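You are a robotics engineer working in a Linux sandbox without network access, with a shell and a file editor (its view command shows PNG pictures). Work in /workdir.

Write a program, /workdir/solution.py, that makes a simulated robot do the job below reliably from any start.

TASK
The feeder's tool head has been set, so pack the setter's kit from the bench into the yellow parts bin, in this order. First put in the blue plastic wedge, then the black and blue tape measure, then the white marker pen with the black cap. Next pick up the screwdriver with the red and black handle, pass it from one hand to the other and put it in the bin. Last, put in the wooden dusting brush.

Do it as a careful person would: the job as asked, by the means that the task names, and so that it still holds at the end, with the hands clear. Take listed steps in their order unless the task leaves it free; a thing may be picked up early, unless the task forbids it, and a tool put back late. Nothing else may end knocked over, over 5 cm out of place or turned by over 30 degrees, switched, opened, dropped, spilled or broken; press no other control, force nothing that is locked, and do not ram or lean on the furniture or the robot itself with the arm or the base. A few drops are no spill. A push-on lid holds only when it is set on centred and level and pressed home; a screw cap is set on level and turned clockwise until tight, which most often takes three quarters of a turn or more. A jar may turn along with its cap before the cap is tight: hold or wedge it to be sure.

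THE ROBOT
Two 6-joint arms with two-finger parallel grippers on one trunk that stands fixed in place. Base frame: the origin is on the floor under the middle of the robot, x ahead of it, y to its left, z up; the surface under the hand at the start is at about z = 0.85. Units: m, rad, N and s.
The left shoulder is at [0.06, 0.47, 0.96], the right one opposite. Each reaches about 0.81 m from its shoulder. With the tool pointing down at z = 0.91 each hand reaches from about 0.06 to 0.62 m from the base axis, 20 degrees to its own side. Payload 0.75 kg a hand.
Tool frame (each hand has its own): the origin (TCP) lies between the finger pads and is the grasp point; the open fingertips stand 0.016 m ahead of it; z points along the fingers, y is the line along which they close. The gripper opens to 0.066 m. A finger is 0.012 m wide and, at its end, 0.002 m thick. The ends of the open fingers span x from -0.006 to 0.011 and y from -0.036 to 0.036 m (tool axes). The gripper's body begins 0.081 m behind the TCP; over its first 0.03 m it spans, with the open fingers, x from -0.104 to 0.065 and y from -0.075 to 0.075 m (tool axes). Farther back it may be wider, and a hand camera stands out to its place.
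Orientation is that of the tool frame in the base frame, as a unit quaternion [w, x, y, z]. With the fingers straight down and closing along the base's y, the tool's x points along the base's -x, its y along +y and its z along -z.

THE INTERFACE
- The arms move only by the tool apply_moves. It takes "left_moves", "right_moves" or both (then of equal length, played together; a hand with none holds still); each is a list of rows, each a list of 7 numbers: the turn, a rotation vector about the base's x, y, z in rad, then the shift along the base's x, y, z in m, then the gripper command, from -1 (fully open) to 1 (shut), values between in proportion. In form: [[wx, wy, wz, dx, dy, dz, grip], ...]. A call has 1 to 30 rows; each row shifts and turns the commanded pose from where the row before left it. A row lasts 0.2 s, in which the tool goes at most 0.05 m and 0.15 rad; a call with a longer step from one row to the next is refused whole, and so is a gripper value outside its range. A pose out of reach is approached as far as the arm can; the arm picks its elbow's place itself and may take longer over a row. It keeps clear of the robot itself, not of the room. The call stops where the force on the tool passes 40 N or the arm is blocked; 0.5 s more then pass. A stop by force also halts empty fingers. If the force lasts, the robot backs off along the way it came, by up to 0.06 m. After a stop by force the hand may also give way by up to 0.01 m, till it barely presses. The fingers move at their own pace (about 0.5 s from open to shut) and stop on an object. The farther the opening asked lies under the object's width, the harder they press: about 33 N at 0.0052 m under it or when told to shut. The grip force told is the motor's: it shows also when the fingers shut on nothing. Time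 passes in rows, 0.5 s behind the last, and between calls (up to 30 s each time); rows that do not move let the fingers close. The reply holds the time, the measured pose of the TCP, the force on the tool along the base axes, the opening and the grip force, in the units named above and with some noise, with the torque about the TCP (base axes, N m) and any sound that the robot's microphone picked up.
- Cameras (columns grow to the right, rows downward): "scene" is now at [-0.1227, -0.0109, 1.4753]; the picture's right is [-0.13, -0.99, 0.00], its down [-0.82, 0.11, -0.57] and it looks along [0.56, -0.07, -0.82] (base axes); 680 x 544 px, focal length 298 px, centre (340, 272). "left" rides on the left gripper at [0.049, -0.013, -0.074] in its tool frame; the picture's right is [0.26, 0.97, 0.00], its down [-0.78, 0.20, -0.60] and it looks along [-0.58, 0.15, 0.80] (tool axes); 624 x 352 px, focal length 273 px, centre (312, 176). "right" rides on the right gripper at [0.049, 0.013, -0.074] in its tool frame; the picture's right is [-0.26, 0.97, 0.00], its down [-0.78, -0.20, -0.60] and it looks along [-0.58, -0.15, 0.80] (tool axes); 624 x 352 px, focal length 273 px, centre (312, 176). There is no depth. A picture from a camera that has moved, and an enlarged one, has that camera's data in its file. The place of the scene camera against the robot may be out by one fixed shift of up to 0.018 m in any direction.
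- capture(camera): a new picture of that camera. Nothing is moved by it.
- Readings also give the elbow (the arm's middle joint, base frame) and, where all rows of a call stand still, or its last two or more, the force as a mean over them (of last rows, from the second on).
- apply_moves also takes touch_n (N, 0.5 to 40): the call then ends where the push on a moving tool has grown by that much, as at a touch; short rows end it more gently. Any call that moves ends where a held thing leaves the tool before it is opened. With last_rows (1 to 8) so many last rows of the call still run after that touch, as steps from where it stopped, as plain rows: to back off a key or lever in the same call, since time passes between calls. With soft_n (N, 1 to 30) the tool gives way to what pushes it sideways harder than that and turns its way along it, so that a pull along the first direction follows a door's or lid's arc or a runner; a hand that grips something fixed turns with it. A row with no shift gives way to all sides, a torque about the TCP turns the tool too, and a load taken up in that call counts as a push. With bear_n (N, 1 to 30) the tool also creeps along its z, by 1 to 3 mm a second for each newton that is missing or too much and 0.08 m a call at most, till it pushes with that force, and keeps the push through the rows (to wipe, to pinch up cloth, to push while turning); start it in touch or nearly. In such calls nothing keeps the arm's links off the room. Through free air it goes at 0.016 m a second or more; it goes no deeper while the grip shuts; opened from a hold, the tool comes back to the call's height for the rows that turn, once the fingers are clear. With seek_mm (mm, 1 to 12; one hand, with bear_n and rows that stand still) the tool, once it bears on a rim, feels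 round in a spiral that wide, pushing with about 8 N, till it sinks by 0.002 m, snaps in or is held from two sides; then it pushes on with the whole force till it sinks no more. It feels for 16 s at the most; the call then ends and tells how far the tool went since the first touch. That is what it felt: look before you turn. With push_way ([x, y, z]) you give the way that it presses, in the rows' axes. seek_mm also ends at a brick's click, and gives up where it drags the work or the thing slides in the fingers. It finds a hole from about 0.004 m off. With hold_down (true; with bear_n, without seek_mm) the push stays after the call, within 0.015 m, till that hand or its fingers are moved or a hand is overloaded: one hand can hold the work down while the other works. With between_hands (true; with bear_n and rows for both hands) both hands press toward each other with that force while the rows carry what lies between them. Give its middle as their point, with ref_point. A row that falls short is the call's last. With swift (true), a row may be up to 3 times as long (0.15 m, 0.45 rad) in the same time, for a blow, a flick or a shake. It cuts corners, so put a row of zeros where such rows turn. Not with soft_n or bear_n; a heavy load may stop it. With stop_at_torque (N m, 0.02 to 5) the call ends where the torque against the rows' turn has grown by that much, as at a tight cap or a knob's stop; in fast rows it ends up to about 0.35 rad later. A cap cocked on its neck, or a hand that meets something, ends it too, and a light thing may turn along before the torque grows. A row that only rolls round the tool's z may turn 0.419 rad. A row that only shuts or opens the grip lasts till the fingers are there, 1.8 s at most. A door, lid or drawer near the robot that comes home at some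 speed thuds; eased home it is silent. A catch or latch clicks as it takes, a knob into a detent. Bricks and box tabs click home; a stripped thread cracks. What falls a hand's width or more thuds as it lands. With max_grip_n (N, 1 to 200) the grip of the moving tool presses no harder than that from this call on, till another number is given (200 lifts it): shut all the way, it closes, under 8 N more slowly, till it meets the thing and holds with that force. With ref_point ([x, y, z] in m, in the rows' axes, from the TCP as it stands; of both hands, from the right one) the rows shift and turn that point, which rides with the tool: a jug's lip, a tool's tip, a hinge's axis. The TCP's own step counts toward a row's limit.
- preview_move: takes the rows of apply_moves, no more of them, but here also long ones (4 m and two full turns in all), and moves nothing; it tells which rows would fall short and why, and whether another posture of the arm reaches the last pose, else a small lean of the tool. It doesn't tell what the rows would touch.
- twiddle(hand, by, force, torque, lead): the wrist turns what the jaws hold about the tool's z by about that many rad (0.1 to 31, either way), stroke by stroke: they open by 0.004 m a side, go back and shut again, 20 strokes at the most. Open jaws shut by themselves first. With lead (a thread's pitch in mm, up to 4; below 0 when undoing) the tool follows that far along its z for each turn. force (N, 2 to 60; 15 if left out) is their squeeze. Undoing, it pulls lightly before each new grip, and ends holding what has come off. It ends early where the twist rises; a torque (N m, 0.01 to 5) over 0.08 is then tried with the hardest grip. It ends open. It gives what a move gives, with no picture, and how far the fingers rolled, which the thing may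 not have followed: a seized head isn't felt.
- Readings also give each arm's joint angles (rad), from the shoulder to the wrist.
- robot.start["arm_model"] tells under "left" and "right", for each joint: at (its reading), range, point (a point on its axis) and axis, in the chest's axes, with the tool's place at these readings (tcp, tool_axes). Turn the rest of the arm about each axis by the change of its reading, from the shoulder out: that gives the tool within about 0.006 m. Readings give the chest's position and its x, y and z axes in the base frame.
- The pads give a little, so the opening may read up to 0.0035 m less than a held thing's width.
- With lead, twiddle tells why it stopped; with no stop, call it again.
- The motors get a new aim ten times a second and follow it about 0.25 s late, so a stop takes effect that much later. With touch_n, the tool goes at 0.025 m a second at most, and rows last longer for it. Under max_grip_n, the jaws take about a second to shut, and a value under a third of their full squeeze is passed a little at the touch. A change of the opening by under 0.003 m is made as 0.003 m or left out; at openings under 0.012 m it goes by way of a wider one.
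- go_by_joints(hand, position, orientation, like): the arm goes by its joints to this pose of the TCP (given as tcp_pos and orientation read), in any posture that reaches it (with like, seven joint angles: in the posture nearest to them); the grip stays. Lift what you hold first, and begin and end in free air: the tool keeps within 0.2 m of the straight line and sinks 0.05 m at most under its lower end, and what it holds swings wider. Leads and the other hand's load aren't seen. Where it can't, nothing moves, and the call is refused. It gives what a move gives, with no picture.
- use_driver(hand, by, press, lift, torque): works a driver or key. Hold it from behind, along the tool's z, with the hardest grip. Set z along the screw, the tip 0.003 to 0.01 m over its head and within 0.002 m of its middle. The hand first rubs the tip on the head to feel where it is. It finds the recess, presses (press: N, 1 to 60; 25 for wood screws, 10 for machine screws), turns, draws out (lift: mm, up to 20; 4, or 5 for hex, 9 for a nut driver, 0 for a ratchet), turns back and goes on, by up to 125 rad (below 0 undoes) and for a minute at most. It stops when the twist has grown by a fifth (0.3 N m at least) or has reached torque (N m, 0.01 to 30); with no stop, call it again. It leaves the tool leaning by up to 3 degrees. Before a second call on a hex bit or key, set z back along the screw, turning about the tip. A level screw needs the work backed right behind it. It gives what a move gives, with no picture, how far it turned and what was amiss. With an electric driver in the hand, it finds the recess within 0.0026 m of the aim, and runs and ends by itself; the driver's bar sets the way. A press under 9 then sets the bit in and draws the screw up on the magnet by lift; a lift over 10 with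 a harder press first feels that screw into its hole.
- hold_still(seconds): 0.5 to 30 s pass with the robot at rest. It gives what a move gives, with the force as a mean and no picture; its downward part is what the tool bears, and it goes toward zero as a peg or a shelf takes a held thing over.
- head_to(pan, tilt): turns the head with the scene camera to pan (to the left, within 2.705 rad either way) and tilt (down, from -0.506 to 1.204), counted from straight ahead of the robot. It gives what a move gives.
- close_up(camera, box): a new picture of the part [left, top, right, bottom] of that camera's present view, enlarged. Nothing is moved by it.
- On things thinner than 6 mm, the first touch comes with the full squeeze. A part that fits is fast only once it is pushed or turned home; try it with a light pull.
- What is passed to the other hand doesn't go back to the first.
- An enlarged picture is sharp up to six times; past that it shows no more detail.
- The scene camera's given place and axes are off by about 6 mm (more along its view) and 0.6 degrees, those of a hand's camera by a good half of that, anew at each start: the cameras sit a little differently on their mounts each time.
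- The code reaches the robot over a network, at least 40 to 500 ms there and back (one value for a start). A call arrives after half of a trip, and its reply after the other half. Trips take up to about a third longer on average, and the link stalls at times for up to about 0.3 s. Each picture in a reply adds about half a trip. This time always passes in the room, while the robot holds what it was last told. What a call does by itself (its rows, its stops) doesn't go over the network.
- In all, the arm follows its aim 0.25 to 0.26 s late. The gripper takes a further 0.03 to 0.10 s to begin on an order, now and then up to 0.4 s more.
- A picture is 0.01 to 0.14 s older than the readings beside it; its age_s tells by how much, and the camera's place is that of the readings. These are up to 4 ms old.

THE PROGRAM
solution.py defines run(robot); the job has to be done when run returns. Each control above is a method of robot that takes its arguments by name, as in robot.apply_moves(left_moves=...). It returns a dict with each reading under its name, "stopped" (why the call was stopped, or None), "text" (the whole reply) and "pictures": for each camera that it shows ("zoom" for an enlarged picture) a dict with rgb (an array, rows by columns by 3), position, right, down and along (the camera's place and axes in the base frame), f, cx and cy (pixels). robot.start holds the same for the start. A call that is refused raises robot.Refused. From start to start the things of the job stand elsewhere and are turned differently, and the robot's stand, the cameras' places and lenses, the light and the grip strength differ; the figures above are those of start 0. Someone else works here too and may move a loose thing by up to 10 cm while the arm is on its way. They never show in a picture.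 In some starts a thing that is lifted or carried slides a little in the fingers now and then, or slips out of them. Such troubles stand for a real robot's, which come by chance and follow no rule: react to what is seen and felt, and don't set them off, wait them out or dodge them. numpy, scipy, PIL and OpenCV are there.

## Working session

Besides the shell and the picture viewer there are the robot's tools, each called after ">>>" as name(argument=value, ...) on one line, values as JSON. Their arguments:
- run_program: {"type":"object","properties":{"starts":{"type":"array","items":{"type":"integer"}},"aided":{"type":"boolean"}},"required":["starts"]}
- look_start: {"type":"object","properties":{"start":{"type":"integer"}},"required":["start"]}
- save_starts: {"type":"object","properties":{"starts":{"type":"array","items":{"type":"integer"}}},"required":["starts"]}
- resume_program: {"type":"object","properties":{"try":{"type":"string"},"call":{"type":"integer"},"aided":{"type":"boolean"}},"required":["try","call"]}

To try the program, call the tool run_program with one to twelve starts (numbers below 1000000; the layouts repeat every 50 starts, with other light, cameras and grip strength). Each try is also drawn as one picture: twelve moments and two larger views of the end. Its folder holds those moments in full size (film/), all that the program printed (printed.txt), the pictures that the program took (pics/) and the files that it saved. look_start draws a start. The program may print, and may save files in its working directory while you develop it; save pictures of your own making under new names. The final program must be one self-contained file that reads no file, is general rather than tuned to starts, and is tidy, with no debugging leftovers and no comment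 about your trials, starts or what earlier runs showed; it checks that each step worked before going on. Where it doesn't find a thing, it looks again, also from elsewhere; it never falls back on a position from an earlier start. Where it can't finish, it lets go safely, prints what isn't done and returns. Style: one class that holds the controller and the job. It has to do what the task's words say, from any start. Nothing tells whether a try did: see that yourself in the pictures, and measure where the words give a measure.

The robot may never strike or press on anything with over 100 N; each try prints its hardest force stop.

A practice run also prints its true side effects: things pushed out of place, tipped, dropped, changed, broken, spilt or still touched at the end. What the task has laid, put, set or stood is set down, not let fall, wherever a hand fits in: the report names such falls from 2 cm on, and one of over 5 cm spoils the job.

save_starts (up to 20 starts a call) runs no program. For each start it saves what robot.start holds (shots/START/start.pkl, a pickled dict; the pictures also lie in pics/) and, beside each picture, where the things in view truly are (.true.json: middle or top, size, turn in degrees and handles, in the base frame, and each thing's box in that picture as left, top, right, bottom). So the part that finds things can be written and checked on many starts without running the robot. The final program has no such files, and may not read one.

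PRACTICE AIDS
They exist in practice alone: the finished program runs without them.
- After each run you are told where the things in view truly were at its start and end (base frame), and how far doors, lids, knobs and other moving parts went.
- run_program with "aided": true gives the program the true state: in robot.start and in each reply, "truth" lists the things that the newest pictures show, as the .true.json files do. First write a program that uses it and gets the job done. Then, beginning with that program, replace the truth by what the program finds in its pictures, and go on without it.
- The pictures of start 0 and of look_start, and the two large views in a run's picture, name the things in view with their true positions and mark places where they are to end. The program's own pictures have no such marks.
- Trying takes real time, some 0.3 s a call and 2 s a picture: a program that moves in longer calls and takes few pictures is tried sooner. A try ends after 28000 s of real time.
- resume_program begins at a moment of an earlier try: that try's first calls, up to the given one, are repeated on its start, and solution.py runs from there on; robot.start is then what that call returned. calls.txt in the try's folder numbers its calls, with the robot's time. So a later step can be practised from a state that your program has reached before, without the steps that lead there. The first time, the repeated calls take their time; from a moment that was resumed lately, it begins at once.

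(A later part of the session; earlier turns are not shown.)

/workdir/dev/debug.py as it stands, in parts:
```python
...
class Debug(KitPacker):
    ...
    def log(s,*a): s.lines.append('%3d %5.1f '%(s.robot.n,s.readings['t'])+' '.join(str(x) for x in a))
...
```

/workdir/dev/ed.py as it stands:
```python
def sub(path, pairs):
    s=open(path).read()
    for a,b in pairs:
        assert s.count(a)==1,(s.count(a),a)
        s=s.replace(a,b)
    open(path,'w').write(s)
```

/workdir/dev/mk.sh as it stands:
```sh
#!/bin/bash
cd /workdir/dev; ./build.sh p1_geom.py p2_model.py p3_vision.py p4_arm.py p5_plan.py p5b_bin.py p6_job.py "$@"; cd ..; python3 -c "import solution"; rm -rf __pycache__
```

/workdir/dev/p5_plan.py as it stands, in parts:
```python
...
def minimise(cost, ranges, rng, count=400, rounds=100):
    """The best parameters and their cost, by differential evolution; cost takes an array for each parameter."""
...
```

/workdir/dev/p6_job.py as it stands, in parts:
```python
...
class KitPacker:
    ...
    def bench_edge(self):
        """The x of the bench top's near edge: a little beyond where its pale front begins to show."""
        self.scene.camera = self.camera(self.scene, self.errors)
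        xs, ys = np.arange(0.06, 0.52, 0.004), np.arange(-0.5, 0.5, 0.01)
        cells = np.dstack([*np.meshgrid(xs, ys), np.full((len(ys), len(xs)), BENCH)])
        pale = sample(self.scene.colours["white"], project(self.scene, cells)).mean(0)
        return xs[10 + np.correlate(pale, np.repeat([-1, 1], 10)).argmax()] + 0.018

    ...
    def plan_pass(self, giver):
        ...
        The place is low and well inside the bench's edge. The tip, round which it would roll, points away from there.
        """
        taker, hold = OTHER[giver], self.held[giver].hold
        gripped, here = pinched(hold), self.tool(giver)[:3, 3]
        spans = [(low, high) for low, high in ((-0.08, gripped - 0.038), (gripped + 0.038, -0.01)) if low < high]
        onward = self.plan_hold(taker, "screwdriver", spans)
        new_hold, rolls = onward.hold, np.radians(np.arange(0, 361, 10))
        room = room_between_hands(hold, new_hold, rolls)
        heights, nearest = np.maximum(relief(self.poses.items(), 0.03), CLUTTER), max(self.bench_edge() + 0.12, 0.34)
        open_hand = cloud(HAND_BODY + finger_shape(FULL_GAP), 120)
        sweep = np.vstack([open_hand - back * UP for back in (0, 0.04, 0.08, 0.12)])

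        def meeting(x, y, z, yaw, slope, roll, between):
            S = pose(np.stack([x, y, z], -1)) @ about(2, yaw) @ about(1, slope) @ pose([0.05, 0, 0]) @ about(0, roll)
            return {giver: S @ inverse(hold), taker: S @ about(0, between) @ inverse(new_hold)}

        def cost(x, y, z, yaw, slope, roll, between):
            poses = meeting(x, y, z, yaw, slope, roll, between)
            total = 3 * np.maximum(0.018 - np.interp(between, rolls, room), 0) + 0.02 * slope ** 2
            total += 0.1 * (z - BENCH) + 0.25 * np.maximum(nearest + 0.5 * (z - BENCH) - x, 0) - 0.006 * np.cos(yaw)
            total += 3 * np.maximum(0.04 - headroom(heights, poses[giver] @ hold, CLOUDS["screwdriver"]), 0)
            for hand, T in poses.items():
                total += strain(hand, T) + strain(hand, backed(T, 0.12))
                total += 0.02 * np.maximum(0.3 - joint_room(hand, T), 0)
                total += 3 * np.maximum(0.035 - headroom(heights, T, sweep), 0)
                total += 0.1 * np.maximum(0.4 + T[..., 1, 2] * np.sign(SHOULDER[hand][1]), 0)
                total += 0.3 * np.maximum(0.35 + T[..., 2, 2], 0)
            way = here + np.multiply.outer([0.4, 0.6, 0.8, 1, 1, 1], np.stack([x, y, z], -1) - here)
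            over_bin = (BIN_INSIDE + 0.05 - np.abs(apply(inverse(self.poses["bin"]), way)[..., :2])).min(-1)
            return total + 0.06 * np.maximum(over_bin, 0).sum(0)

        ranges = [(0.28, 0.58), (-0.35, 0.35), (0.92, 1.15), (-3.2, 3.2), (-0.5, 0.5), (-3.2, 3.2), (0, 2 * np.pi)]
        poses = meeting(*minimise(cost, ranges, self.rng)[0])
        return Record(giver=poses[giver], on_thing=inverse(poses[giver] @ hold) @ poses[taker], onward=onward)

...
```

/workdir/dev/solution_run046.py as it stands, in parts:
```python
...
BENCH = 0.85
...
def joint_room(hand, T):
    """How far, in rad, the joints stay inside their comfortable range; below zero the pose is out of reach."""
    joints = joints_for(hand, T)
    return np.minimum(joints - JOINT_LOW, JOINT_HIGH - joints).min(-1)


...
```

```bash
cd /workdir/dev; python3 - <<'E'
from ed import sub
sub('p6_job.py',[
('''total += 0.1 * (z - BENCH) + 0.25 * np.maximum(nearest + 0.5 * (z - BENCH) - x, 0) - 0.006 * np.cos(yaw)''','''total += 0.15 * (z - BENCH) + 0.2 * np.maximum(nearest + 0.4 * (z - BENCH) - x, 0) - 0.005 * np.cos(yaw)'''),
('''total += 0.02 * np.maximum(0.3 - joint_room(hand, T), 0)
                total += 3''','''total += 0.05 * np.maximum(0.3 - joint_room(hand, T), 0)
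                total += 3'''),
])
E
time python3 t_pass.py v
```

```text
 s edge  x-edge y   z    yaw slope tiltG tiltT zx   strG strT jroom room turn
 0 0.20 0.131  0.20 0.075  -46   8  69  68  0.75 0.551 0.443 0.28 0.012 1.4
 1 0.21 0.202  0.14 0.165  -22   5  53  69  0.41 0.571 0.408 0.31 0.016 1.4
 2 0.31 0.109 -0.15 0.096   27   7  69  56 -0.35 0.487 0.569 0.30 0.018 2.0
 3 0.30 0.127 -0.15 0.070    9  13  67  59  0.00 0.425 0.565 0.25 0.016 1.4
 5 0.26 0.149 -0.15 0.070    0   0  63  44  0.06 0.398 0.567 0.33 0.018 1.8
 8 0.25 0.288 -0.04 0.200   -3   6  67  53  0.15 0.566 0.567 0.37 0.018 1.6
 9 0.26 0.129  0.15 0.078  -43  25  69  66  0.79 0.535 0.504 0.30 0.017 1.5
10 0.21 0.328  0.01 0.092   -9   1  69  69  0.22 0.548 0.525 0.31 0.017 1.4
11 0.35 0.204 -0.02 0.203 -178   0  69  69 -0.09 0.569 0.571 0.33 0.010 1.5
12 0.25 0.143 -0.15 0.072   28  17  68  62 -0.28 0.449 0.554 0.29 0.016 2.3
13 0.21 0.154  0.17 0.070  -34   1  47  57  0.48 0.569 0.324 0.31 0.026 0.9
14 0.21 0.156  0.21 0.077  -35  23  67  69  0.71 0.571 0.437 0.22 0.010 1.2
15 0.21 0.160 -0.17 0.073   24   6  69  55 -0.29 0.426 0.563 0.30 0.014 1.3
16 0.26 0.279  0.06 0.151  -23 -10  63  68  0.33 0.570 0.566 0.30 0.018 2.3
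17 0.31 0.076  0.16 0.078  125   2  69  69  0.72 0.553 0.493 0.27 0.011 2.4
18 0.25 0.148  0.10 0.071  -27   3  39  65  0.37 0.549 0.331 0.35 0.022 3.1
19 0.26 0.149 -0.14 0.070   33   6  67  57 -0.43 0.504 0.558 0.30 0.016 3.4
20 0.31 0.088 -0.17 0.070   -6   6  64  48  0.21 0.347 0.569 0.29 0.027 2.8
21 0.26 0.091 -0.17 0.070   25  10  66  61 -0.46 0.444 0.552 0.30 0.019 1.7
22 0.30 0.221 -0.05 0.182    2   1  64  57  0.02 0.568 0.563 0.33 0.013 1.5
23 0.30 0.123 -0.16 0.070   11   8  68  53 -0.08 0.437 0.572 0.26 0.018 2.8
24 0.31 0.083  0.15 0.070  -60   0  66  33  0.83 0.540 0.413 0.32 0.022 1.7
25 0.20 0.174  0.17 0.090  -26   8  48  69  0.46 0.571 0.312 0.31 0.018 0.8
26 0.26 0.185 -0.12 0.117    3  -7  69  49 -0.04 0.459 0.571 0.33 0.013 1.4
27 0.25 0.148  0.15 0.070  -24   3  46  53  0.39 0.571 0.321 0.30 0.023 2.7
28 0.26 0.151 -0.15 0.080   33   8  67  58 -0.41 0.493 0.574 0.24 0.015 1.2
29 0.26 0.149 -0.14 0.070   35   2  65  56 -0.46 0.512 0.557 0.30 0.013 1.1
30 0.31 0.099 -0.13 0.071   35   6  68  56 -0.46 0.507 0.559 0.30 0.016 1.2
31 0.26 0.148 -0.16 0.070   -2   6  67  47  0.14 0.373 0.570 0.29 0.023 2.9
32 0.30 0.148 -0.15 0.070  -23   0  61  45  0.40 0.371 0.571 0.30 0.023 2.6
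33 0.21 0.254 -0.09 0.164    1  -3  69  51  0.01 0.491 0.565 0.38 0.014 2.4
34 0.21 0.163 -0.15 0.070   31   2  66  55 -0.41 0.458 0.550 0.31 0.013 1.2
35 0.25 0.145  0.16 0.073  -35  21  55  64  0.68 0.571 0.365 0.28 0.018 0.8
36 0.21 0.218 -0.16 0.192  -16  -7  55  64  0.21 0.425 0.574 0.30 0.019 1.5
37 0.29 0.151 -0.12 0.070   14   4  67  52 -0.14 0.482 0.558 0.30 0.017 1.3
46 0.30 0.045 -0.18 0.070   22  14  52  59 -0.33 0.426 0.565 0.26 0.021 1.5
47 0.30 0.196 -0.11 0.193   -1  -5  55  65  0.03 0.538 0.572 0.30 0.017 1.0
 0 0.20 0.045 -0.18 0.070    0 -10  39  33 -0.46 0.347 0.312 0.22 0.010 0.8
10 0.21 0.090 -0.16 0.070    2  -4  51  47 -0.42 0.414 0.351 0.26 0.012 1.1
50 0.26 0.149 -0.12 0.073   24   5  67  57  0.06 0.507 0.559 0.30 0.017 1.5
90 0.31 0.234  0.16 0.186   44  15  69  69  0.71 0.571 0.571 0.33 0.023 2.8
100 0.35 0.328  0.21 0.203  178  25  69  69  0.83 0.571 0.574 0.38 0.027 3.4
real	0m46.576s
user	1m19.217s
sys	0m4.655s
```

```bash
cd /workdir/dev; python3 - <<'E'
from ed import sub
sub('p6_job.py',[
('''total += 0.15 * (z - BENCH) + 0.2 * np.maximum(nearest + 0.4 * (z - BENCH) - x, 0) - 0.005 * np.cos(yaw)''','''total += 0.15 * (z - BENCH) + 2.5 * np.maximum(nearest + 0.4 * (z - BENCH) - x, 0) ** 2
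            total -= 0.005 * np.cos(yaw)'''),
('max(self.bench_edge() + 0.12, 0.34)','max(self.bench_edge() + 0.14, 0.35)'),
])
E
time python3 t_pass.py v
```

```text
 s edge  x-edge y   z    yaw slope tiltG tiltT zx   strG strT jroom room turn
 0 0.20 0.135  0.20 0.076  -44  15  69  69  0.76 0.554 0.434 0.28 0.012 1.4
 1 0.21 0.189 -0.17 0.193   -6  -1  56  64  0.14 0.415 0.573 0.30 0.016 1.1
 2 0.31 0.202 -0.07 0.198   -9  -8  48  69  0.08 0.569 0.572 0.31 0.018 3.0
 3 0.30 0.112 -0.16 0.071   13  -3  61  51 -0.18 0.452 0.570 0.28 0.016 1.2
 5 0.26 0.167 -0.14 0.070    6   0  64  47 -0.04 0.436 0.570 0.30 0.019 1.9
 8 0.25 0.295 -0.01 0.182   -6   1  68  48  0.18 0.569 0.569 0.33 0.018 1.6
 9 0.26 0.139  0.17 0.078  -41  27  69  65  0.79 0.550 0.501 0.30 0.017 1.4
10 0.21 0.329 -0.03 0.087  -10   4  69  69  0.25 0.525 0.544 0.32 0.016 1.5
11 0.35 0.208 -0.00 0.202  179  -3  69  69 -0.03 0.569 0.568 0.35 0.010 1.6
12 0.25 0.142 -0.14 0.072   30  11  68  58 -0.36 0.469 0.558 0.30 0.016 2.4
13 0.21 0.157  0.14 0.070  -22   9  40  57  0.41 0.572 0.292 0.31 0.019 1.0
14 0.21 0.144  0.20 0.079  -37  26  67  69  0.73 0.558 0.432 0.28 0.011 1.3
15 0.21 0.153 -0.17 0.075   25  -1  68  52 -0.35 0.432 0.566 0.30 0.014 1.2
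16 0.26 0.284  0.03 0.119  -23   0  52  68  0.36 0.571 0.563 0.31 0.017 2.2
17 0.31 0.109  0.17 0.076  128   0  69  69  0.70 0.572 0.506 0.18 0.011 2.2
18 0.25 0.153  0.10 0.070  -28   3  38  63  0.38 0.553 0.338 0.31 0.019 3.1
19 0.26 0.152 -0.14 0.070   34   5  62  61 -0.43 0.510 0.553 0.30 0.016 3.4
20 0.31 0.064 -0.17 0.070   -9   6  63  44  0.24 0.320 0.570 0.31 0.026 2.8
21 0.26 0.209 -0.12 0.190    0   0  51  60 -0.13 0.549 0.572 0.30 0.019 2.7
22 0.30 0.218 -0.03 0.178    0  -4  67  52  0.03 0.565 0.571 0.33 0.013 1.6
23 0.30 0.147 -0.13 0.085   21  12  69  57 -0.20 0.495 0.564 0.30 0.019 2.7
24 0.31 0.120  0.14 0.070  166 -10  41  60  0.23 0.572 0.528 0.30 0.024 2.7
25 0.20 0.165  0.17 0.090  -22   6  47  69  0.40 0.572 0.294 0.32 0.018 0.8
26 0.26 0.191 -0.12 0.119    4  -7  68  50 -0.07 0.472 0.569 0.34 0.013 1.4
27 0.25 0.152  0.15 0.070  -27   3  46  48  0.42 0.570 0.334 0.30 0.018 2.8
28 0.26 0.147 -0.15 0.099   34   0  68  56 -0.48 0.507 0.570 0.30 0.016 1.1
29 0.26 0.151 -0.14 0.070   37   4  62  60 -0.46 0.518 0.553 0.30 0.013 1.1
30 0.31 0.143 -0.14 0.101   30   4  67  56 -0.39 0.536 0.571 0.30 0.016 1.2
31 0.26 0.144 -0.16 0.070   -8   8  63  45  0.24 0.354 0.570 0.30 0.019 2.9
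32 0.30 0.135  0.03 0.074  -61   0  68  48  0.84 0.447 0.465 0.30 0.031 4.5
33 0.21 0.229 -0.12 0.165    0  -1  69  51  0.03 0.455 0.571 0.33 0.014 2.5
34 0.21 0.172 -0.15 0.070   28   5  68  55 -0.37 0.454 0.555 0.30 0.013 1.2
35 0.25 0.140  0.16 0.077  -35  19  56  65  0.67 0.567 0.365 0.30 0.021 0.8
36 0.21 0.156  0.18 0.077  -34  18  57  68  0.65 0.567 0.287 0.30 0.019 3.5
37 0.29 0.166 -0.12 0.070   14   7  68  54 -0.12 0.492 0.561 0.30 0.017 1.3
46 0.30 0.161 -0.10 0.172   -9  22  69  48  0.11 0.470 0.573 0.27 0.020 1.6
47 0.30 0.190 -0.12 0.193   -3  -4  55  65  0.05 0.524 0.574 0.30 0.017 1.0
 0 0.20 0.064 -0.17 0.070    0 -10  38  44 -0.48 0.320 0.287 0.18 0.010 0.8
10 0.21 0.129 -0.16 0.070    4  -4  47  48 -0.38 0.434 0.336 0.28 0.012 1.1
50 0.26 0.153 -0.10 0.077   23   3  67  58  0.11 0.525 0.563 0.30 0.017 1.6
90 0.31 0.223  0.17 0.191   51  19  69  69  0.71 0.571 0.572 0.33 0.020 3.1
100 0.35 0.329  0.20 0.202  179  27  69  69  0.84 0.572 0.574 0.35 0.031 4.5
real	0m44.994s
user	1m17.028s
sys	0m3.936s
```

```bash
cd /workdir/dev; python3 - <<'E'
from ed import sub
sub('p6_job.py',[
('''        poses = meeting(*minimise(cost, ranges, self.rng)[0])
''','''        poses = meeting(*min((minimise(cost, ranges, self.rng) for _ in range(3)), key=lambda plan: plan[1])[0])
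''')])
E
cat > t_abort.py <<'E'
import glob,re,sys
n=0; calls=[]
for f in sorted(glob.glob('/workdir/runs/*_start*/log.txt')):
    if f.split('/')[-2][:3]<sys.argv[1]: continue
    L=[l for l in open(f) if 'stage' not in l and 'fuse' not in l]
    for i,l in enumerate(L):
        if ' ease ' in l and 'view' not in L[i+1]:
            n+=1; nx=L[i+1]; d=int(nx.split()[0])-int(l.split()[0]); calls.append(d)
            if 'grip' not in nx or ' 0 ->' not in nx: print(f.split('/')[-2],l.strip()[:100],'|',nx.strip()[:60])
print(n,sorted(calls)[len(calls)//2],sum(c>=5 for c in calls))
E
python3 t_abort.py 036
```

```text
036_start35 43  92.2 ease left [-1 -1  1] [ 0.   0.2 -0.1] F [-1.1, 2.7, 5.3] | 43  92.2 RELEASE wedge lowest -2 middle 6 balance 6
036_start37 106 190.8 ease right [ 0 -1  1] [-0.   0.1  0. ] F [-7.9, -12.9, 1.4] | 106 190.8 RELEASE tape lowest -2 middle 13 balance 13
036_start73 105 180.2 ease right [0 1 2] [ 0.6 -0.5  0.2] F [6.2, 13.2, 16.3] | 105 180.2 RELEASE tape lowest -2 middle 13 balance 13
036_start77 158 284.0 ease left [0 0 1] [-0.  -0.1 -0. ] F [-1.3, 2.3, 4.3] | 158 284.0 RELEASE marker lowest -2 middle -3 balance -3
036_start77 331 570.6 ease left [-1 -1  0] [-0.   0.1 -0.1] F [12.3, -20.3, 8.9] | 331 570.6 RELEASE brush lowest -3 middle 3 balance 3
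036_start81 44  92.6 ease left [0 0 0] [ 0.1  0.1 -0. ] F [-3.9, 6.9, 2.0] | 44  92.6 RELEASE wedge lowest -3 middle 5 balance 5
036_start81 330 546.1 ease left [ 0 -1  1] [-0.2 -0.  -0.1] F [1.0, -5.4, 6.5] | 330 546.1 RELEASE brush lowest -2 middle 3 balance 3
036_start82 43  88.3 ease left [ 0  0 -1] [0.2 0.1 0.1] F [-15.7, 24.6, -2.3] | 43  88.3 RELEASE wedge lowest -4 middle 7 balance 7
036_start82 198 348.7 ease left [ 0  0 -1] [-0.   0.1  0. ] F [13.0, -21.6, -1.0] | 198 348.7 RELEASE marker lowest -4 middle -3 balance -3
036_start82 299 502.6 ease left [ 1 -1 14] [-0.4 -0.3  0.1] F [4.5, -7.4, -6.6] | 299 502.6 offer q0.84 [-1  4 -4] [-0.3  0.2 -1.5]
038_start158 44  87.2 ease left [ 0 -1  0] [-0.1 -0.2 -0.1] F [4.3, -3.4, 6.9] | 44  87.2 RELEASE wedge lowest -3 middle 5 balance 5
038_start159 46  92.7 ease left [0 1 0] [ 0.2  0.1 -0.1] F [-9.7, 17.0, 0.6] | 46  92.7 RELEASE wedge lowest -3 middle 10 balance 11
038_start159 209 352.1 ease left [ 0 -1  1] [-0.2 -0.1  0. ] F [-4.2, 6.8, 1.8] | 209 352.1 RELEASE marker lowest -2 middle -3 balance -3
038_start159 420 645.3 ease left [ 0 -1  2] [-0.2 -0.2  0.3] F [0.5, 0.3, 5.9] | 420 645.3 RELEASE brush lowest -1 middle 7 balance 7
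038_start161 43  88.8 ease left [ 0  0 -1] [ 0.1 -0.1  0.3] F [1.1, -1.3, 5.2] | 43  88.8 RELEASE wedge lowest -4 middle 10 balance 11
038_start163 43  87.3 ease left [ 0 -1  0] [-0.2 -0.  -0. ] F [-11.7, 17.3, -0.3] | 43  87.3 RELEASE wedge lowest -3 middle 6 balance 6
038_start163 190 298.6 ease left [0 0 1] [0.1 0.1 0. ] F [-9.0, 16.3, 2.1] | 190 298.6 RELEASE marker lowest -2 middle -3 balance -3
038_start163 354 539.2 ease left [ 0  1 -1] [-0.1 -0.  -0.1] F [7.8, -12.4, 8.2] | 354 539.2 RELEASE brush lowest -4 middle 1 balance 1
038_start164 43  99.7 ease left [ 0  1 -1] [0.3 0.1 0.1] F [-4.4, 7.5, 4.3] | 43  99.7 RELEASE wedge lowest -4 middle 4 balance 4
038_start164 195 376.1 ease left [-1  1 -1] [0. 0. 0.] F [2.3, -4.2, 6.7] | 195 376.1 RELEASE marker lowest -4 middle -3 balance -3
038_start164 364 685.5 ease left [0 1 0] [ 0.4  0.2 -0.2] F [5.2, -8.9, -2.8] | 364 685.5 RELEASE brush lowest -3 middle 2 balance 2
038_start166 50  91.0 ease left [-1 -1 -1] [-0.  -0.2 -0. ] F [-1.5, -0.3, 6.2] | 50  91.0 RELEASE wedge lowest -4 middle 4 balance 4
038_start168 43  81.2 ease left [0 0 1] [-0.2 -0.1  0.3] F [1.8, -2.6, 5.5] | 43  81.2 RELEASE wedge lowest -2 middle 7 balance 7
038_start168 321 478.0 ease left [ 1  0 -1] [ 0.1 -0.4  0.1] F [3.8, -3.0, 5.5] | 321 478.0 RELEASE brush lowest -4 middle 5 balance 5
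038_start169 108 188.9 ease right [0 1 2] [ 0.4 -0.5  0.3] F [3.5, 11.6, 17.0] | 108 188.9 RELEASE tape lowest -1 middle 14 balance 14
044_start159 48 102.2 ease left [ 0 -1  2] [-0.2 -0.2 -0.4] F [0.8, -0.2, 9.0] | 51 104.9 RELEASE wedge lowest -1 middle 7 balance 7
044_start159 114 215.9 ease right [ 0 -1  0] [-0.3 -0.3  0.2] F [-13.3, -6.4, 2.0] | 114 215.9 RELEASE wedge lowest -3 middle 5 balance 5
044_start159 251 406.2 ease left [-1  1 -1] [ 0.1 -0.2  0.1] F [2.4, -3.2, 6.7] | 251 406.2 RELEASE marker lowest -4 middle -4 balance -4
044_start159 416 653.0 ease left [-1  1 -1] [ 0.2  0.2 -0.3] F [3.5, -2.2, 4.8] | 417 653.9 RELEASE brush lowest -3 middle 6 balance 6
044_start159 466 720.0 ease right [ 0 -1  0] [-0.  -0.2  0.2] F [2.5, 2.2, 5.6] | 466 720.0 RELEASE brush lowest -3 middle 4 balance 4
044_start163 43  88.6 ease left [ 1 -1  0] [ 0.1 -0.  -0. ] F [-10.3, 16.1, -1.3] | 43  88.6 RELEASE wedge lowest -3 middle 5 balance 5
044_start163 194 307.2 ease left [ 0  0 -1] [ 0.1  0.2 -0. ] F [-10.3, 13.2, 0.2] | 194 307.2 RELEASE marker lowest -4 middle -2 balance -2
044_start163 370 554.5 ease left [0 0 0] [ 0.2  0.1 -0. ] F [-11.0, 15.7, 0.6] | 370 554.5 RELEASE brush lowest -4 middle 2 balance 2
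044_start164 43 101.8 ease left [ 0 -1  0] [-0.2 -0.1 -0. ] F [-10.2, 18.6, -0.6] | 43 101.8 RELEASE wedge lowest -3 middle 5 balance 5
044_start164 332 621.9 ease left [0 0 0] [0.  0.  0.1] F [-3.4, 15.9, 4.6] | 332 621.9 RELEASE brush lowest -4 middle 2 balance 2
044_start170 45 106.1 ease left [0 0 0] [-0.2 -0.1  0. ] F [6.1, -4.8, 8.7] | 45 106.1 RELEASE wedge lowest -3 middle 6 balance 6
044_start170 86 188.2 ease right [ 0  0 -1] [ 0.1 -0.1  0.2] F [3.4, 1.7, 4.5] | 86 188.2 RELEASE wedge lowest -4 middle 8 balance 9
044_start170 357 650.5 ease left [0 0 1] [-0.5 -0.3  0.1] F [16.0, -11.9, 15.1] | 357 650.5 RELEASE brush lowest -2 middle 3 balance 3
044_start174 44 103.6 ease left [-1  0  0] [-0.1 -0.1 -0.1] F [4.8, -7.1, 7.6] | 44 103.6 RELEASE wedge lowest -3 middle 5 balance 5
044_start174 197 357.5 ease left [1 0 0] [ 0.1  0.  -0.1] F [3.8, -5.5, 7.9] | 197 357.5 RELEASE marker lowest -3 middle -3 balance -3
044_start174 364 613.2 ease left [-1  2  1] [ 0.2 -0.   0. ] F [-18.3, 20.6, -1.3] | 365 614.2 RELEASE brush lowest -2 middle 3 balance 3
044_start177 51 122.1 ease right [1 0 0] [0.  0.1 0.1] F [-9.1, -20.9, 2.9] | 51 122.1 RELEASE wedge lowest -3 middle 5 balance 5
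044_start177 199 351.9 ease left [0 0 0] [ 0.  -0.  -0.2] F [5.7, -7.0, 10.9] | 199 351.9 RELEASE marker lowest -3 middle -4 balance -4
044_start177 368 606.2 ease left [-1  0 -1] [ 0.3  0.3 -0.3] F [-3.0, 2.5, 5.0] | 368 606.2 RELEASE brush lowest -4 middle 1 balance 1
044_start182 43  88.3 ease left [ 0  1 -1] [ 0.2 -0.   0. ] F [-13.1, 20.5, -1.9] | 43  88.3 RELEASE wedge lowest -4 middle 4 balance 4
044_start182 171 284.2 ease right [1 0 1] [ 0.2 -0.2 -0.1] F [-15.1, -19.7, 0.5] | 171 284.2 RELEASE tape lowest -2 middle 12 balance 12
044_start182 216 333.8 ease right [-1  1  2] [ 0.4 -0.1  0.1] F [-6.4, -8.0, 5.7] | 218 335.4 RELEASE tape lowest -2 middle 13 balance 13
044_start182 305 452.2 ease left [1 0 0] [ 0.1 -0.  -0.1] F [12.4, -19.3, 3.9] | 305 452.2 RELEASE marker lowest -3 middle -3 balance -3
044_start182 414 589.6 ease right [ 0  0 -2] [-0.2 -0.1 -0.2] F [0.7, 2.6, 5.1] | 414 589.6 RELEASE marker lowest -5 middle 1 balance 1
044_start182 612 852.9 ease left [ 0  0 -2] [-0.1 -0.4  0.1] F [5.2, -6.4, 7.3] | 612 852.9 RELEASE brush lowest -5 middle 1 balance 1
045_start173 78 120.1 ease left [1 0 2] [-0.2 -0.1 -0. ] F [6.1, -1.5, 12.5] | 81 122.7 RELEASE wedge lowest -3 middle 6 balance 6
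045_start173 172 263.3 ease right [0 0 2] [-0.1 -0.6 -0. ] F [4.8, 9.2, 10.5] | 172 263.3 RELEASE tape lowest -1 middle 13 balance 13
045_start175 288 471.4 ease left [-1  1  0] [ 0.2  0.  -0. ] F [7.3, -14.2, 14.4] | 288 471.4 RELEASE brush lowest -3 middle 2 balance 2
045_start181 43  88.5 ease left [1 0 0] [ 0.2 -0.1 -0. ] F [1.2, -1.7, 8.6] | 43  88.5 RELEASE wedge lowest -3 middle 5 balance 5
045_start181 323 528.8 ease left [-1  1 -1] [ 0.1  0.2 -0.1] F [-7.4, 11.2, 3.2] | 323 528.8 RELEASE brush lowest -4 middle 2 balance 2
047_start46 202 326.4 ease right [-1 -1 -5] [-0.4  0.4  0. ] F [-19.6, -17.8, -1.3] | 208 333.3 SURVEY
354 2 11
```

```bash
cd /workdir/dev; ./mk.sh debug.py
```

```text
(no output)
```

>>> run_program(starts=[246,247,220,217,224,209,214,200,235,236,202,211], aided=true)

```text
start 246: the program ran to its end; ended at 578 s after 338 calls; force stops 0; side effects: none; picture: runs/049_start246/film.png
truly, at the start (base frame, m): pile wedge middle [0.485, 0.442, 0.861], turned 162.0 degrees; parts bin middle [0.398, 0.043, 0.912], turned -93.0 degrees; tape measure middle [0.396, -0.313, 0.883], turned -131.0 degrees; marker pen middle [0.426, 0.318, 0.859], turned 112.0 degrees; cross screwdriver middle [0.529, -0.114, 0.865], turned 164.0 degrees; dusting brush middle [0.706, 0.258, 0.873], turned -1.0 degrees
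truly, at the end (base frame, m): pile wedge middle [0.357, 0.056, 0.865], turned -5.0 degrees; parts bin middle [0.398, 0.043, 0.912], turned -93.0 degrees; tape measure middle [0.447, 0.024, 0.883], turned 84.0 degrees; marker pen middle [0.325, 0.054, 0.872], turned 58.0 degrees; cross screwdriver middle [0.388, 0.062, 0.882], turned 21.0 degrees; dusting brush middle [0.429, 0.072, 0.903], turned 13.0 degrees
packed 5 pick 6 lost 0 setdown 0 stop: 1 cpu 70

start 247: the program ran to its end; ended at 569 s after 308 calls; force stops 0; side effects: pile wedge was let fall 2 cm into its place; picture: runs/049_start247/film.png
truly, at the start (base frame, m): pile wedge middle [0.442, 0.15, 0.861], turned -136.0 degrees; parts bin middle [0.439, -0.014, 0.912], turned -85.0 degrees; tape measure middle [0.387, -0.198, 0.883], turned 35.0 degrees; marker pen middle [0.396, 0.341, 0.859], turned -121.0 degrees; cross screwdriver middle [0.464, -0.384, 0.865], turned -35.0 degrees; dusting brush middle [0.657, 0.12, 0.873], turned -127.0 degrees
truly, at the end (base frame, m): pile wedge middle [0.404, -0.007, 0.865], turned -15.0 degrees; parts bin middle [0.439, -0.014, 0.912], turned -85.0 degrees; tape measure middle [0.533, -0.031, 0.887], turned -86.0 degrees; marker pen middle [0.359, -0.026, 0.866], turned -62.0 degrees; cross screwdriver middle [0.429, 0.004, 0.882], turned 7.0 degrees; dusting brush middle [0.416, -0.033, 0.899], turned -159.0 degrees
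packed 5 pick 5 lost 0 setdown 1 stop: 0 cpu 71

start 220: the program ran to its end; ended at 1085 s after 625 calls; force stops 2, the hardest at 40 N; side effects: none; picture: runs/049_start220/film.png
truly, at the start (base frame, m): pile wedge middle [0.51, 0.334, 0.861], turned -90.0 degrees; parts bin middle [0.525, -0.025, 0.912], turned 122.0 degrees; tape measure middle [0.366, -0.312, 0.883], turned -17.0 degrees; marker pen middle [0.359, 0.356, 0.859], turned -166.0 degrees; cross screwdriver middle [0.55, -0.3, 0.865], turned -90.0 degrees; dusting brush middle [0.69, 0.402, 0.873], turned -179.0 degrees
truly, at the end (base frame, m): parts bin middle [0.528, -0.026, 0.912], turned 123.0 degrees; tape measure middle [0.561, 0.033, 0.87], turned -56.0 degrees; marker pen middle [0.546, -0.086, 0.863], turned -149.0 degrees; cross screwdriver middle [0.544, -0.069, 0.874], turned 34.0 degrees; dusting brush middle [0.527, -0.036, 0.892], turned 18.0 degrees
truly, parts that move: spray bottle trigger turns from 0 (shut) to 20 (open) degrees: -0 at the start, -0 to -0 on the way, -0 at the end
packed 5 pick 13 lost 0 setdown 6 stop: 2 cpu 124

start 217: the program ran to its end; ended at 496 s after 338 calls; force stops 0; side effects: marker pen was let fall 2 cm into its place; picture: runs/049_start217/film.png
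truly, at the start (base frame, m): pile wedge middle [0.446, 0.322, 0.861], turned -62.0 degrees; parts bin middle [0.533, -0.008, 0.912], turned 12.0 degrees; tape measure middle [0.482, -0.251, 0.883], turned 112.0 degrees; marker pen middle [0.336, 0.119, 0.859], turned 90.0 degrees; cross screwdriver middle [0.444, -0.439, 0.865], turned 133.0 degrees; dusting brush middle [0.615, 0.234, 0.873], turned 104.0 degrees
truly, at the end (base frame, m): pile wedge middle [0.516, 0.011, 0.865], turned -35.0 degrees; parts bin middle [0.53, -0.014, 0.912], turned 14.0 degrees; tape measure middle [0.559, -0.077, 0.887], turned -161.0 degrees; marker pen middle [0.496, 0.02, 0.872], turned -61.0 degrees; cross screwdriver middle [0.518, 0.007, 0.887], turned 147.0 degrees; dusting brush middle [0.524, 0.032, 0.912], turned -85.0 degrees
packed 5 pick 5 lost 0 setdown 0 stop: 0 cpu 70

start 224: the program ran to its end; ended at 805 s after 444 calls; force stops 0; side effects: none; picture: runs/049_start224/film.png
truly, at the start (base frame, m): pile wedge middle [0.477, 0.384, 0.861], turned 116.0 degrees; parts bin middle [0.563, -0.051, 0.912], turned -6.0 degrees; tape measure middle [0.363, -0.165, 0.883], turned 26.0 degrees; marker pen middle [0.527, 0.233, 0.859], turned -116.0 degrees; cross screwdriver middle [0.52, -0.315, 0.865], turned -66.0 degrees; dusting brush middle [0.634, 0.317, 0.873], turned -97.0 degrees
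truly, at the end (base frame, m): parts bin middle [0.563, -0.051, 0.912], turned -5.0 degrees; tape measure middle [0.583, -0.126, 0.887], turned 14.0 degrees; cross screwdriver middle [0.552, -0.03, 0.876], turned -124.0 degrees; dusting brush middle [0.547, -0.081, 0.89], turned -131.0 degrees
truly, parts that move: spray bottle trigger turns from 0 (shut) to 20 (open) degrees: -0 at the start, -0 to -0 on the way, -0 at the end
packed 5 pick 10 lost 0 setdown 3 stop: 0 cpu 104

start 209: the program ran to its end; ended at 706 s after 474 calls; force stops 0; side effects: none; picture: runs/049_start209/film.png
truly, at the start (base frame, m): pile wedge middle [0.512, 0.211, 0.861], turned -99.0 degrees; parts bin middle [0.512, -0.066, 0.912], turned 102.0 degrees; tape measure middle [0.411, -0.39, 0.883], turned -4.0 degrees; marker pen middle [0.378, 0.325, 0.859], turned 78.0 degrees; cross screwdriver middle [0.513, -0.309, 0.865], turned -93.0 degrees; dusting brush middle [0.553, 0.345, 0.873], turned -32.0 degrees
truly, at the end (base frame, m): pile wedge middle [0.481, -0.071, 0.865], turned 36.0 degrees; parts bin middle [0.512, -0.066, 0.912], turned 102.0 degrees; tape measure middle [0.576, -0.08, 0.87], turned -77.0 degrees; cross screwdriver middle [0.517, -0.084, 0.879], turned 36.0 degrees; dusting brush middle [0.523, -0.045, 0.899], turned -153.0 degrees
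truly, parts that move: spray bottle trigger turns from 0 (shut) to 20 (open) degrees: -0 at the start, -0 to -0 on the way, -0 at the end
packed 5 pick 11 lost 0 setdown 5 stop: 1 cpu 104

start 214: the program ran to its end; ended at 612 s after 409 calls; force stops 0; side effects: none; picture: runs/049_start214/film.png
truly, at the start (base frame, m): pile wedge middle [0.4, 0.379, 0.861], turned 167.0 degrees; parts bin middle [0.465, -0.076, 0.912], turned -27.0 degrees; tape measure middle [0.301, -0.321, 0.883], turned 149.0 degrees; marker pen middle [0.416, 0.175, 0.859], turned -8.0 degrees; cross screwdriver middle [0.418, -0.441, 0.865], turned -114.0 degrees; dusting brush middle [0.525, 0.207, 0.873], turned -91.0 degrees; pile ticket middle [0.53, -0.3, 0.85], its own corners [[0.49, -0.238, 0.85], [0.494, -0.365, 0.85], [0.57, -0.362, 0.851], [0.566, -0.235, 0.85]], 100% lying open
truly, at the end (base frame, m): parts bin middle [0.465, -0.076, 0.912], turned -27.0 degrees; tape measure middle [0.454, -0.161, 0.887], turned -35.0 degrees; marker pen middle [0.489, -0.011, 0.868], turned -175.0 degrees; cross screwdriver middle [0.481, -0.047, 0.877], turned 102.0 degrees; dusting brush middle [0.427, -0.096, 0.899], turned 62.0 degrees; pile ticket middle [0.53, -0.45, 0.85], its own corners [[0.495, -0.385, 0.85], [0.489, -0.512, 0.85], [0.565, -0.516, 0.85], [0.571, -0.389, 0.851]], 100% lying open
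packed 5 pick 8 lost 0 setdown 3 stop: 0 cpu 88

start 200: the program ran to its end; ended at 602 s after 314 calls; force stops 0; side effects: none; picture: runs/049_start200/film.png
truly, at the start (base frame, m): pile wedge middle [0.396, 0.224, 0.861], turned 5.0 degrees; parts bin middle [0.402, -0.069, 0.912], turned 25.0 degrees; tape measure middle [0.366, -0.259, 0.883], turned -43.0 degrees; marker pen middle [0.26, 0.243, 0.859], turned -126.0 degrees; cross screwdriver middle [0.367, -0.378, 0.865], turned 179.0 degrees; dusting brush middle [0.535, 0.206, 0.873], turned -85.0 degrees; pile ticket middle [0.53, -0.35, 0.85], its own corners [[0.49, -0.288, 0.85], [0.494, -0.415, 0.85], [0.57, -0.412, 0.851], [0.566, -0.285, 0.85]], 100% lying open
truly, at the end (base frame, m): pile wedge middle [0.38, -0.044, 0.865], turned -62.0 degrees; parts bin middle [0.402, -0.069, 0.912], turned 25.0 degrees; tape measure middle [0.46, -0.124, 0.887], turned 175.0 degrees; marker pen middle [0.401, -0.01, 0.869], turned -28.0 degrees; cross screwdriver middle [0.379, -0.08, 0.88], turned -82.0 degrees; dusting brush middle [0.409, -0.061, 0.899], turned -91.0 degrees; pile ticket middle [0.53, -0.5, 0.85], its own corners [[0.495, -0.435, 0.85], [0.489, -0.561, 0.85], [0.565, -0.565, 0.85], [0.571, -0.439, 0.851]], 100% lying open; pile ticket middle [0.53, -0.35, 0.85], its own corners [[0.49, -0.288, 0.85], [0.494, -0.415, 0.85], [0.57, -0.412, 0.851], [0.566, -0.285, 0.85]], 100% lying open; wiping cloth middle [0.567, 0.498, 0.851], its own corners [[0.461, 0.618, 0.851], [0.464, 0.381, 0.851], [0.665, 0.381, 0.851], [0.662, 0.618, 0.851]], 100% lying open
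packed 5 pick 7 lost 0 setdown 0 stop: 0 cpu 76

start 235: the program ran to its end; ended at 599 s after 406 calls; force stops 1, the hardest at 40 N; side effects: none; picture: runs/049_start235/film.png
truly, at the start (base frame, m): pile wedge middle [0.434, 0.332, 0.861], turned 139.0 degrees; parts bin middle [0.426, -0.063, 0.912], turned -65.0 degrees; tape measure middle [0.333, -0.292, 0.883], turned -91.0 degrees; marker pen middle [0.284, 0.345, 0.859], turned 91.0 degrees; cross screwdriver middle [0.49, -0.331, 0.865], turned -105.0 degrees; dusting brush middle [0.562, 0.249, 0.873], turned 97.0 degrees
truly, at the end (base frame, m): pile wedge middle [0.407, -0.084, 0.865], turned -155.0 degrees; parts bin middle [0.426, -0.063, 0.912], turned -65.0 degrees; tape measure middle [0.499, -0.001, 0.887], turned 117.0 degrees; marker pen middle [0.459, -0.058, 0.867], turned 82.0 degrees; cross screwdriver middle [0.404, -0.064, 0.879], turned 53.0 degrees; dusting brush middle [0.473, -0.062, 0.895], turned -2.0 degrees
packed 5 pick 8 lost 1 setdown 2 stop: 3 cpu 82

start 236: the program ran to its end; ended at 532 s after 319 calls; force stops 0; side effects: none; picture: runs/049_start236/film.png
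truly, at the start (base frame, m): pile wedge middle [0.529, 0.182, 0.861], turned 17.0 degrees; parts bin middle [0.438, -0.036, 0.912], turned 111.0 degrees; tape measure middle [0.272, -0.351, 0.883], turned 133.0 degrees; marker pen middle [0.287, 0.191, 0.859], turned -119.0 degrees; cross screwdriver middle [0.448, -0.392, 0.865], turned 82.0 degrees; dusting brush middle [0.517, 0.311, 0.873], turned -71.0 degrees; pile ticket middle [0.53, -0.3, 0.85], its own corners [[0.49, -0.238, 0.85], [0.494, -0.365, 0.85], [0.57, -0.362, 0.851], [0.566, -0.235, 0.85]], 100% lying open
truly, at the end (base frame, m): pile wedge middle [0.405, -0.051, 0.865], turned -33.0 degrees; parts bin middle [0.439, -0.037, 0.912], turned 111.0 degrees; tape measure middle [0.485, 0.011, 0.87], turned -69.0 degrees; marker pen middle [0.465, -0.033, 0.863], turned -44.0 degrees; cross screwdriver middle [0.439, -0.021, 0.879], turned -4.0 degrees; dusting brush middle [0.417, -0.053, 0.893], turned 10.0 degrees; pile ticket middle [0.53, -0.45, 0.85], its own corners [[0.495, -0.385, 0.85], [0.489, -0.511, 0.85], [0.565, -0.515, 0.85], [0.571, -0.389, 0.851]], 100% lying open; wiping cloth middle [0.567, 0.548, 0.851], its own corners [[0.461, 0.668, 0.851], [0.464, 0.431, 0.851], [0.665, 0.431, 0.851], [0.662, 0.668, 0.851]], 100% lying open
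packed 5 pick 5 lost 0 setdown 0 stop: 0 cpu 63

start 202: the program ran to its end; ended at 655 s after 342 calls; force stops 0; side effects: none; picture: runs/049_start202/film.png
truly, at the start (base frame, m): pile wedge middle [0.582, 0.199, 0.861], turned -137.0 degrees; parts bin middle [0.48, 0.05, 0.912], turned -90.0 degrees; tape measure middle [0.464, -0.08, 0.883], turned 121.0 degrees; marker pen middle [0.395, 0.377, 0.859], turned 142.0 degrees; cross screwdriver middle [0.474, -0.181, 0.865], turned -175.0 degrees; dusting brush middle [0.579, 0.408, 0.873], turned 7.0 degrees
truly, at the end (base frame, m): pile wedge middle [0.441, 0.088, 0.865], turned 178.0 degrees; parts bin middle [0.479, 0.057, 0.912], turned -90.0 degrees; tape measure middle [0.434, 0.052, 0.899], turned 91.0 degrees; marker pen middle [0.533, 0.059, 0.862], turned 111.0 degrees; cross screwdriver middle [0.492, 0.042, 0.876], turned -153.0 degrees; dusting brush middle [0.489, 0.057, 0.913], turned -70.0 degrees
truly, parts that move: spray bottle trigger turns from 0 (shut) to 20 (open) degrees: -0 at the start, -0 to -0 on the way, -0 at the end
packed 5 pick 7 lost 0 setdown 1 stop: 0 cpu 77

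start 211: the program ran to its end; ended at 573 s after 312 calls; force stops 0; side effects: none; picture: runs/049_start211/film.png
truly, at the start (base frame, m): pile wedge middle [0.528, 0.279, 0.861], turned 160.0 degrees; parts bin middle [0.428, -0.086, 0.912], turned -7.0 degrees; tape measure middle [0.415, -0.302, 0.883], turned -89.0 degrees; marker pen middle [0.428, 0.16, 0.859], turned -135.0 degrees; cross screwdriver middle [0.583, -0.318, 0.865], turned 100.0 degrees; dusting brush middle [0.676, 0.278, 0.873], turned -59.0 degrees
truly, at the end (base frame, m): pile wedge middle [0.448, -0.067, 0.865], turned 94.0 degrees; parts bin middle [0.427, -0.084, 0.912], turned -7.0 degrees; tape measure middle [0.389, -0.155, 0.887], turned -4.0 degrees; marker pen middle [0.413, -0.112, 0.863], turned -51.0 degrees; cross screwdriver middle [0.418, -0.063, 0.871], turned 113.0 degrees; dusting brush middle [0.384, -0.054, 0.889], turned -97.0 degrees
packed 5 pick 5 lost 0 setdown 2 stop: 0 cpu 69
```

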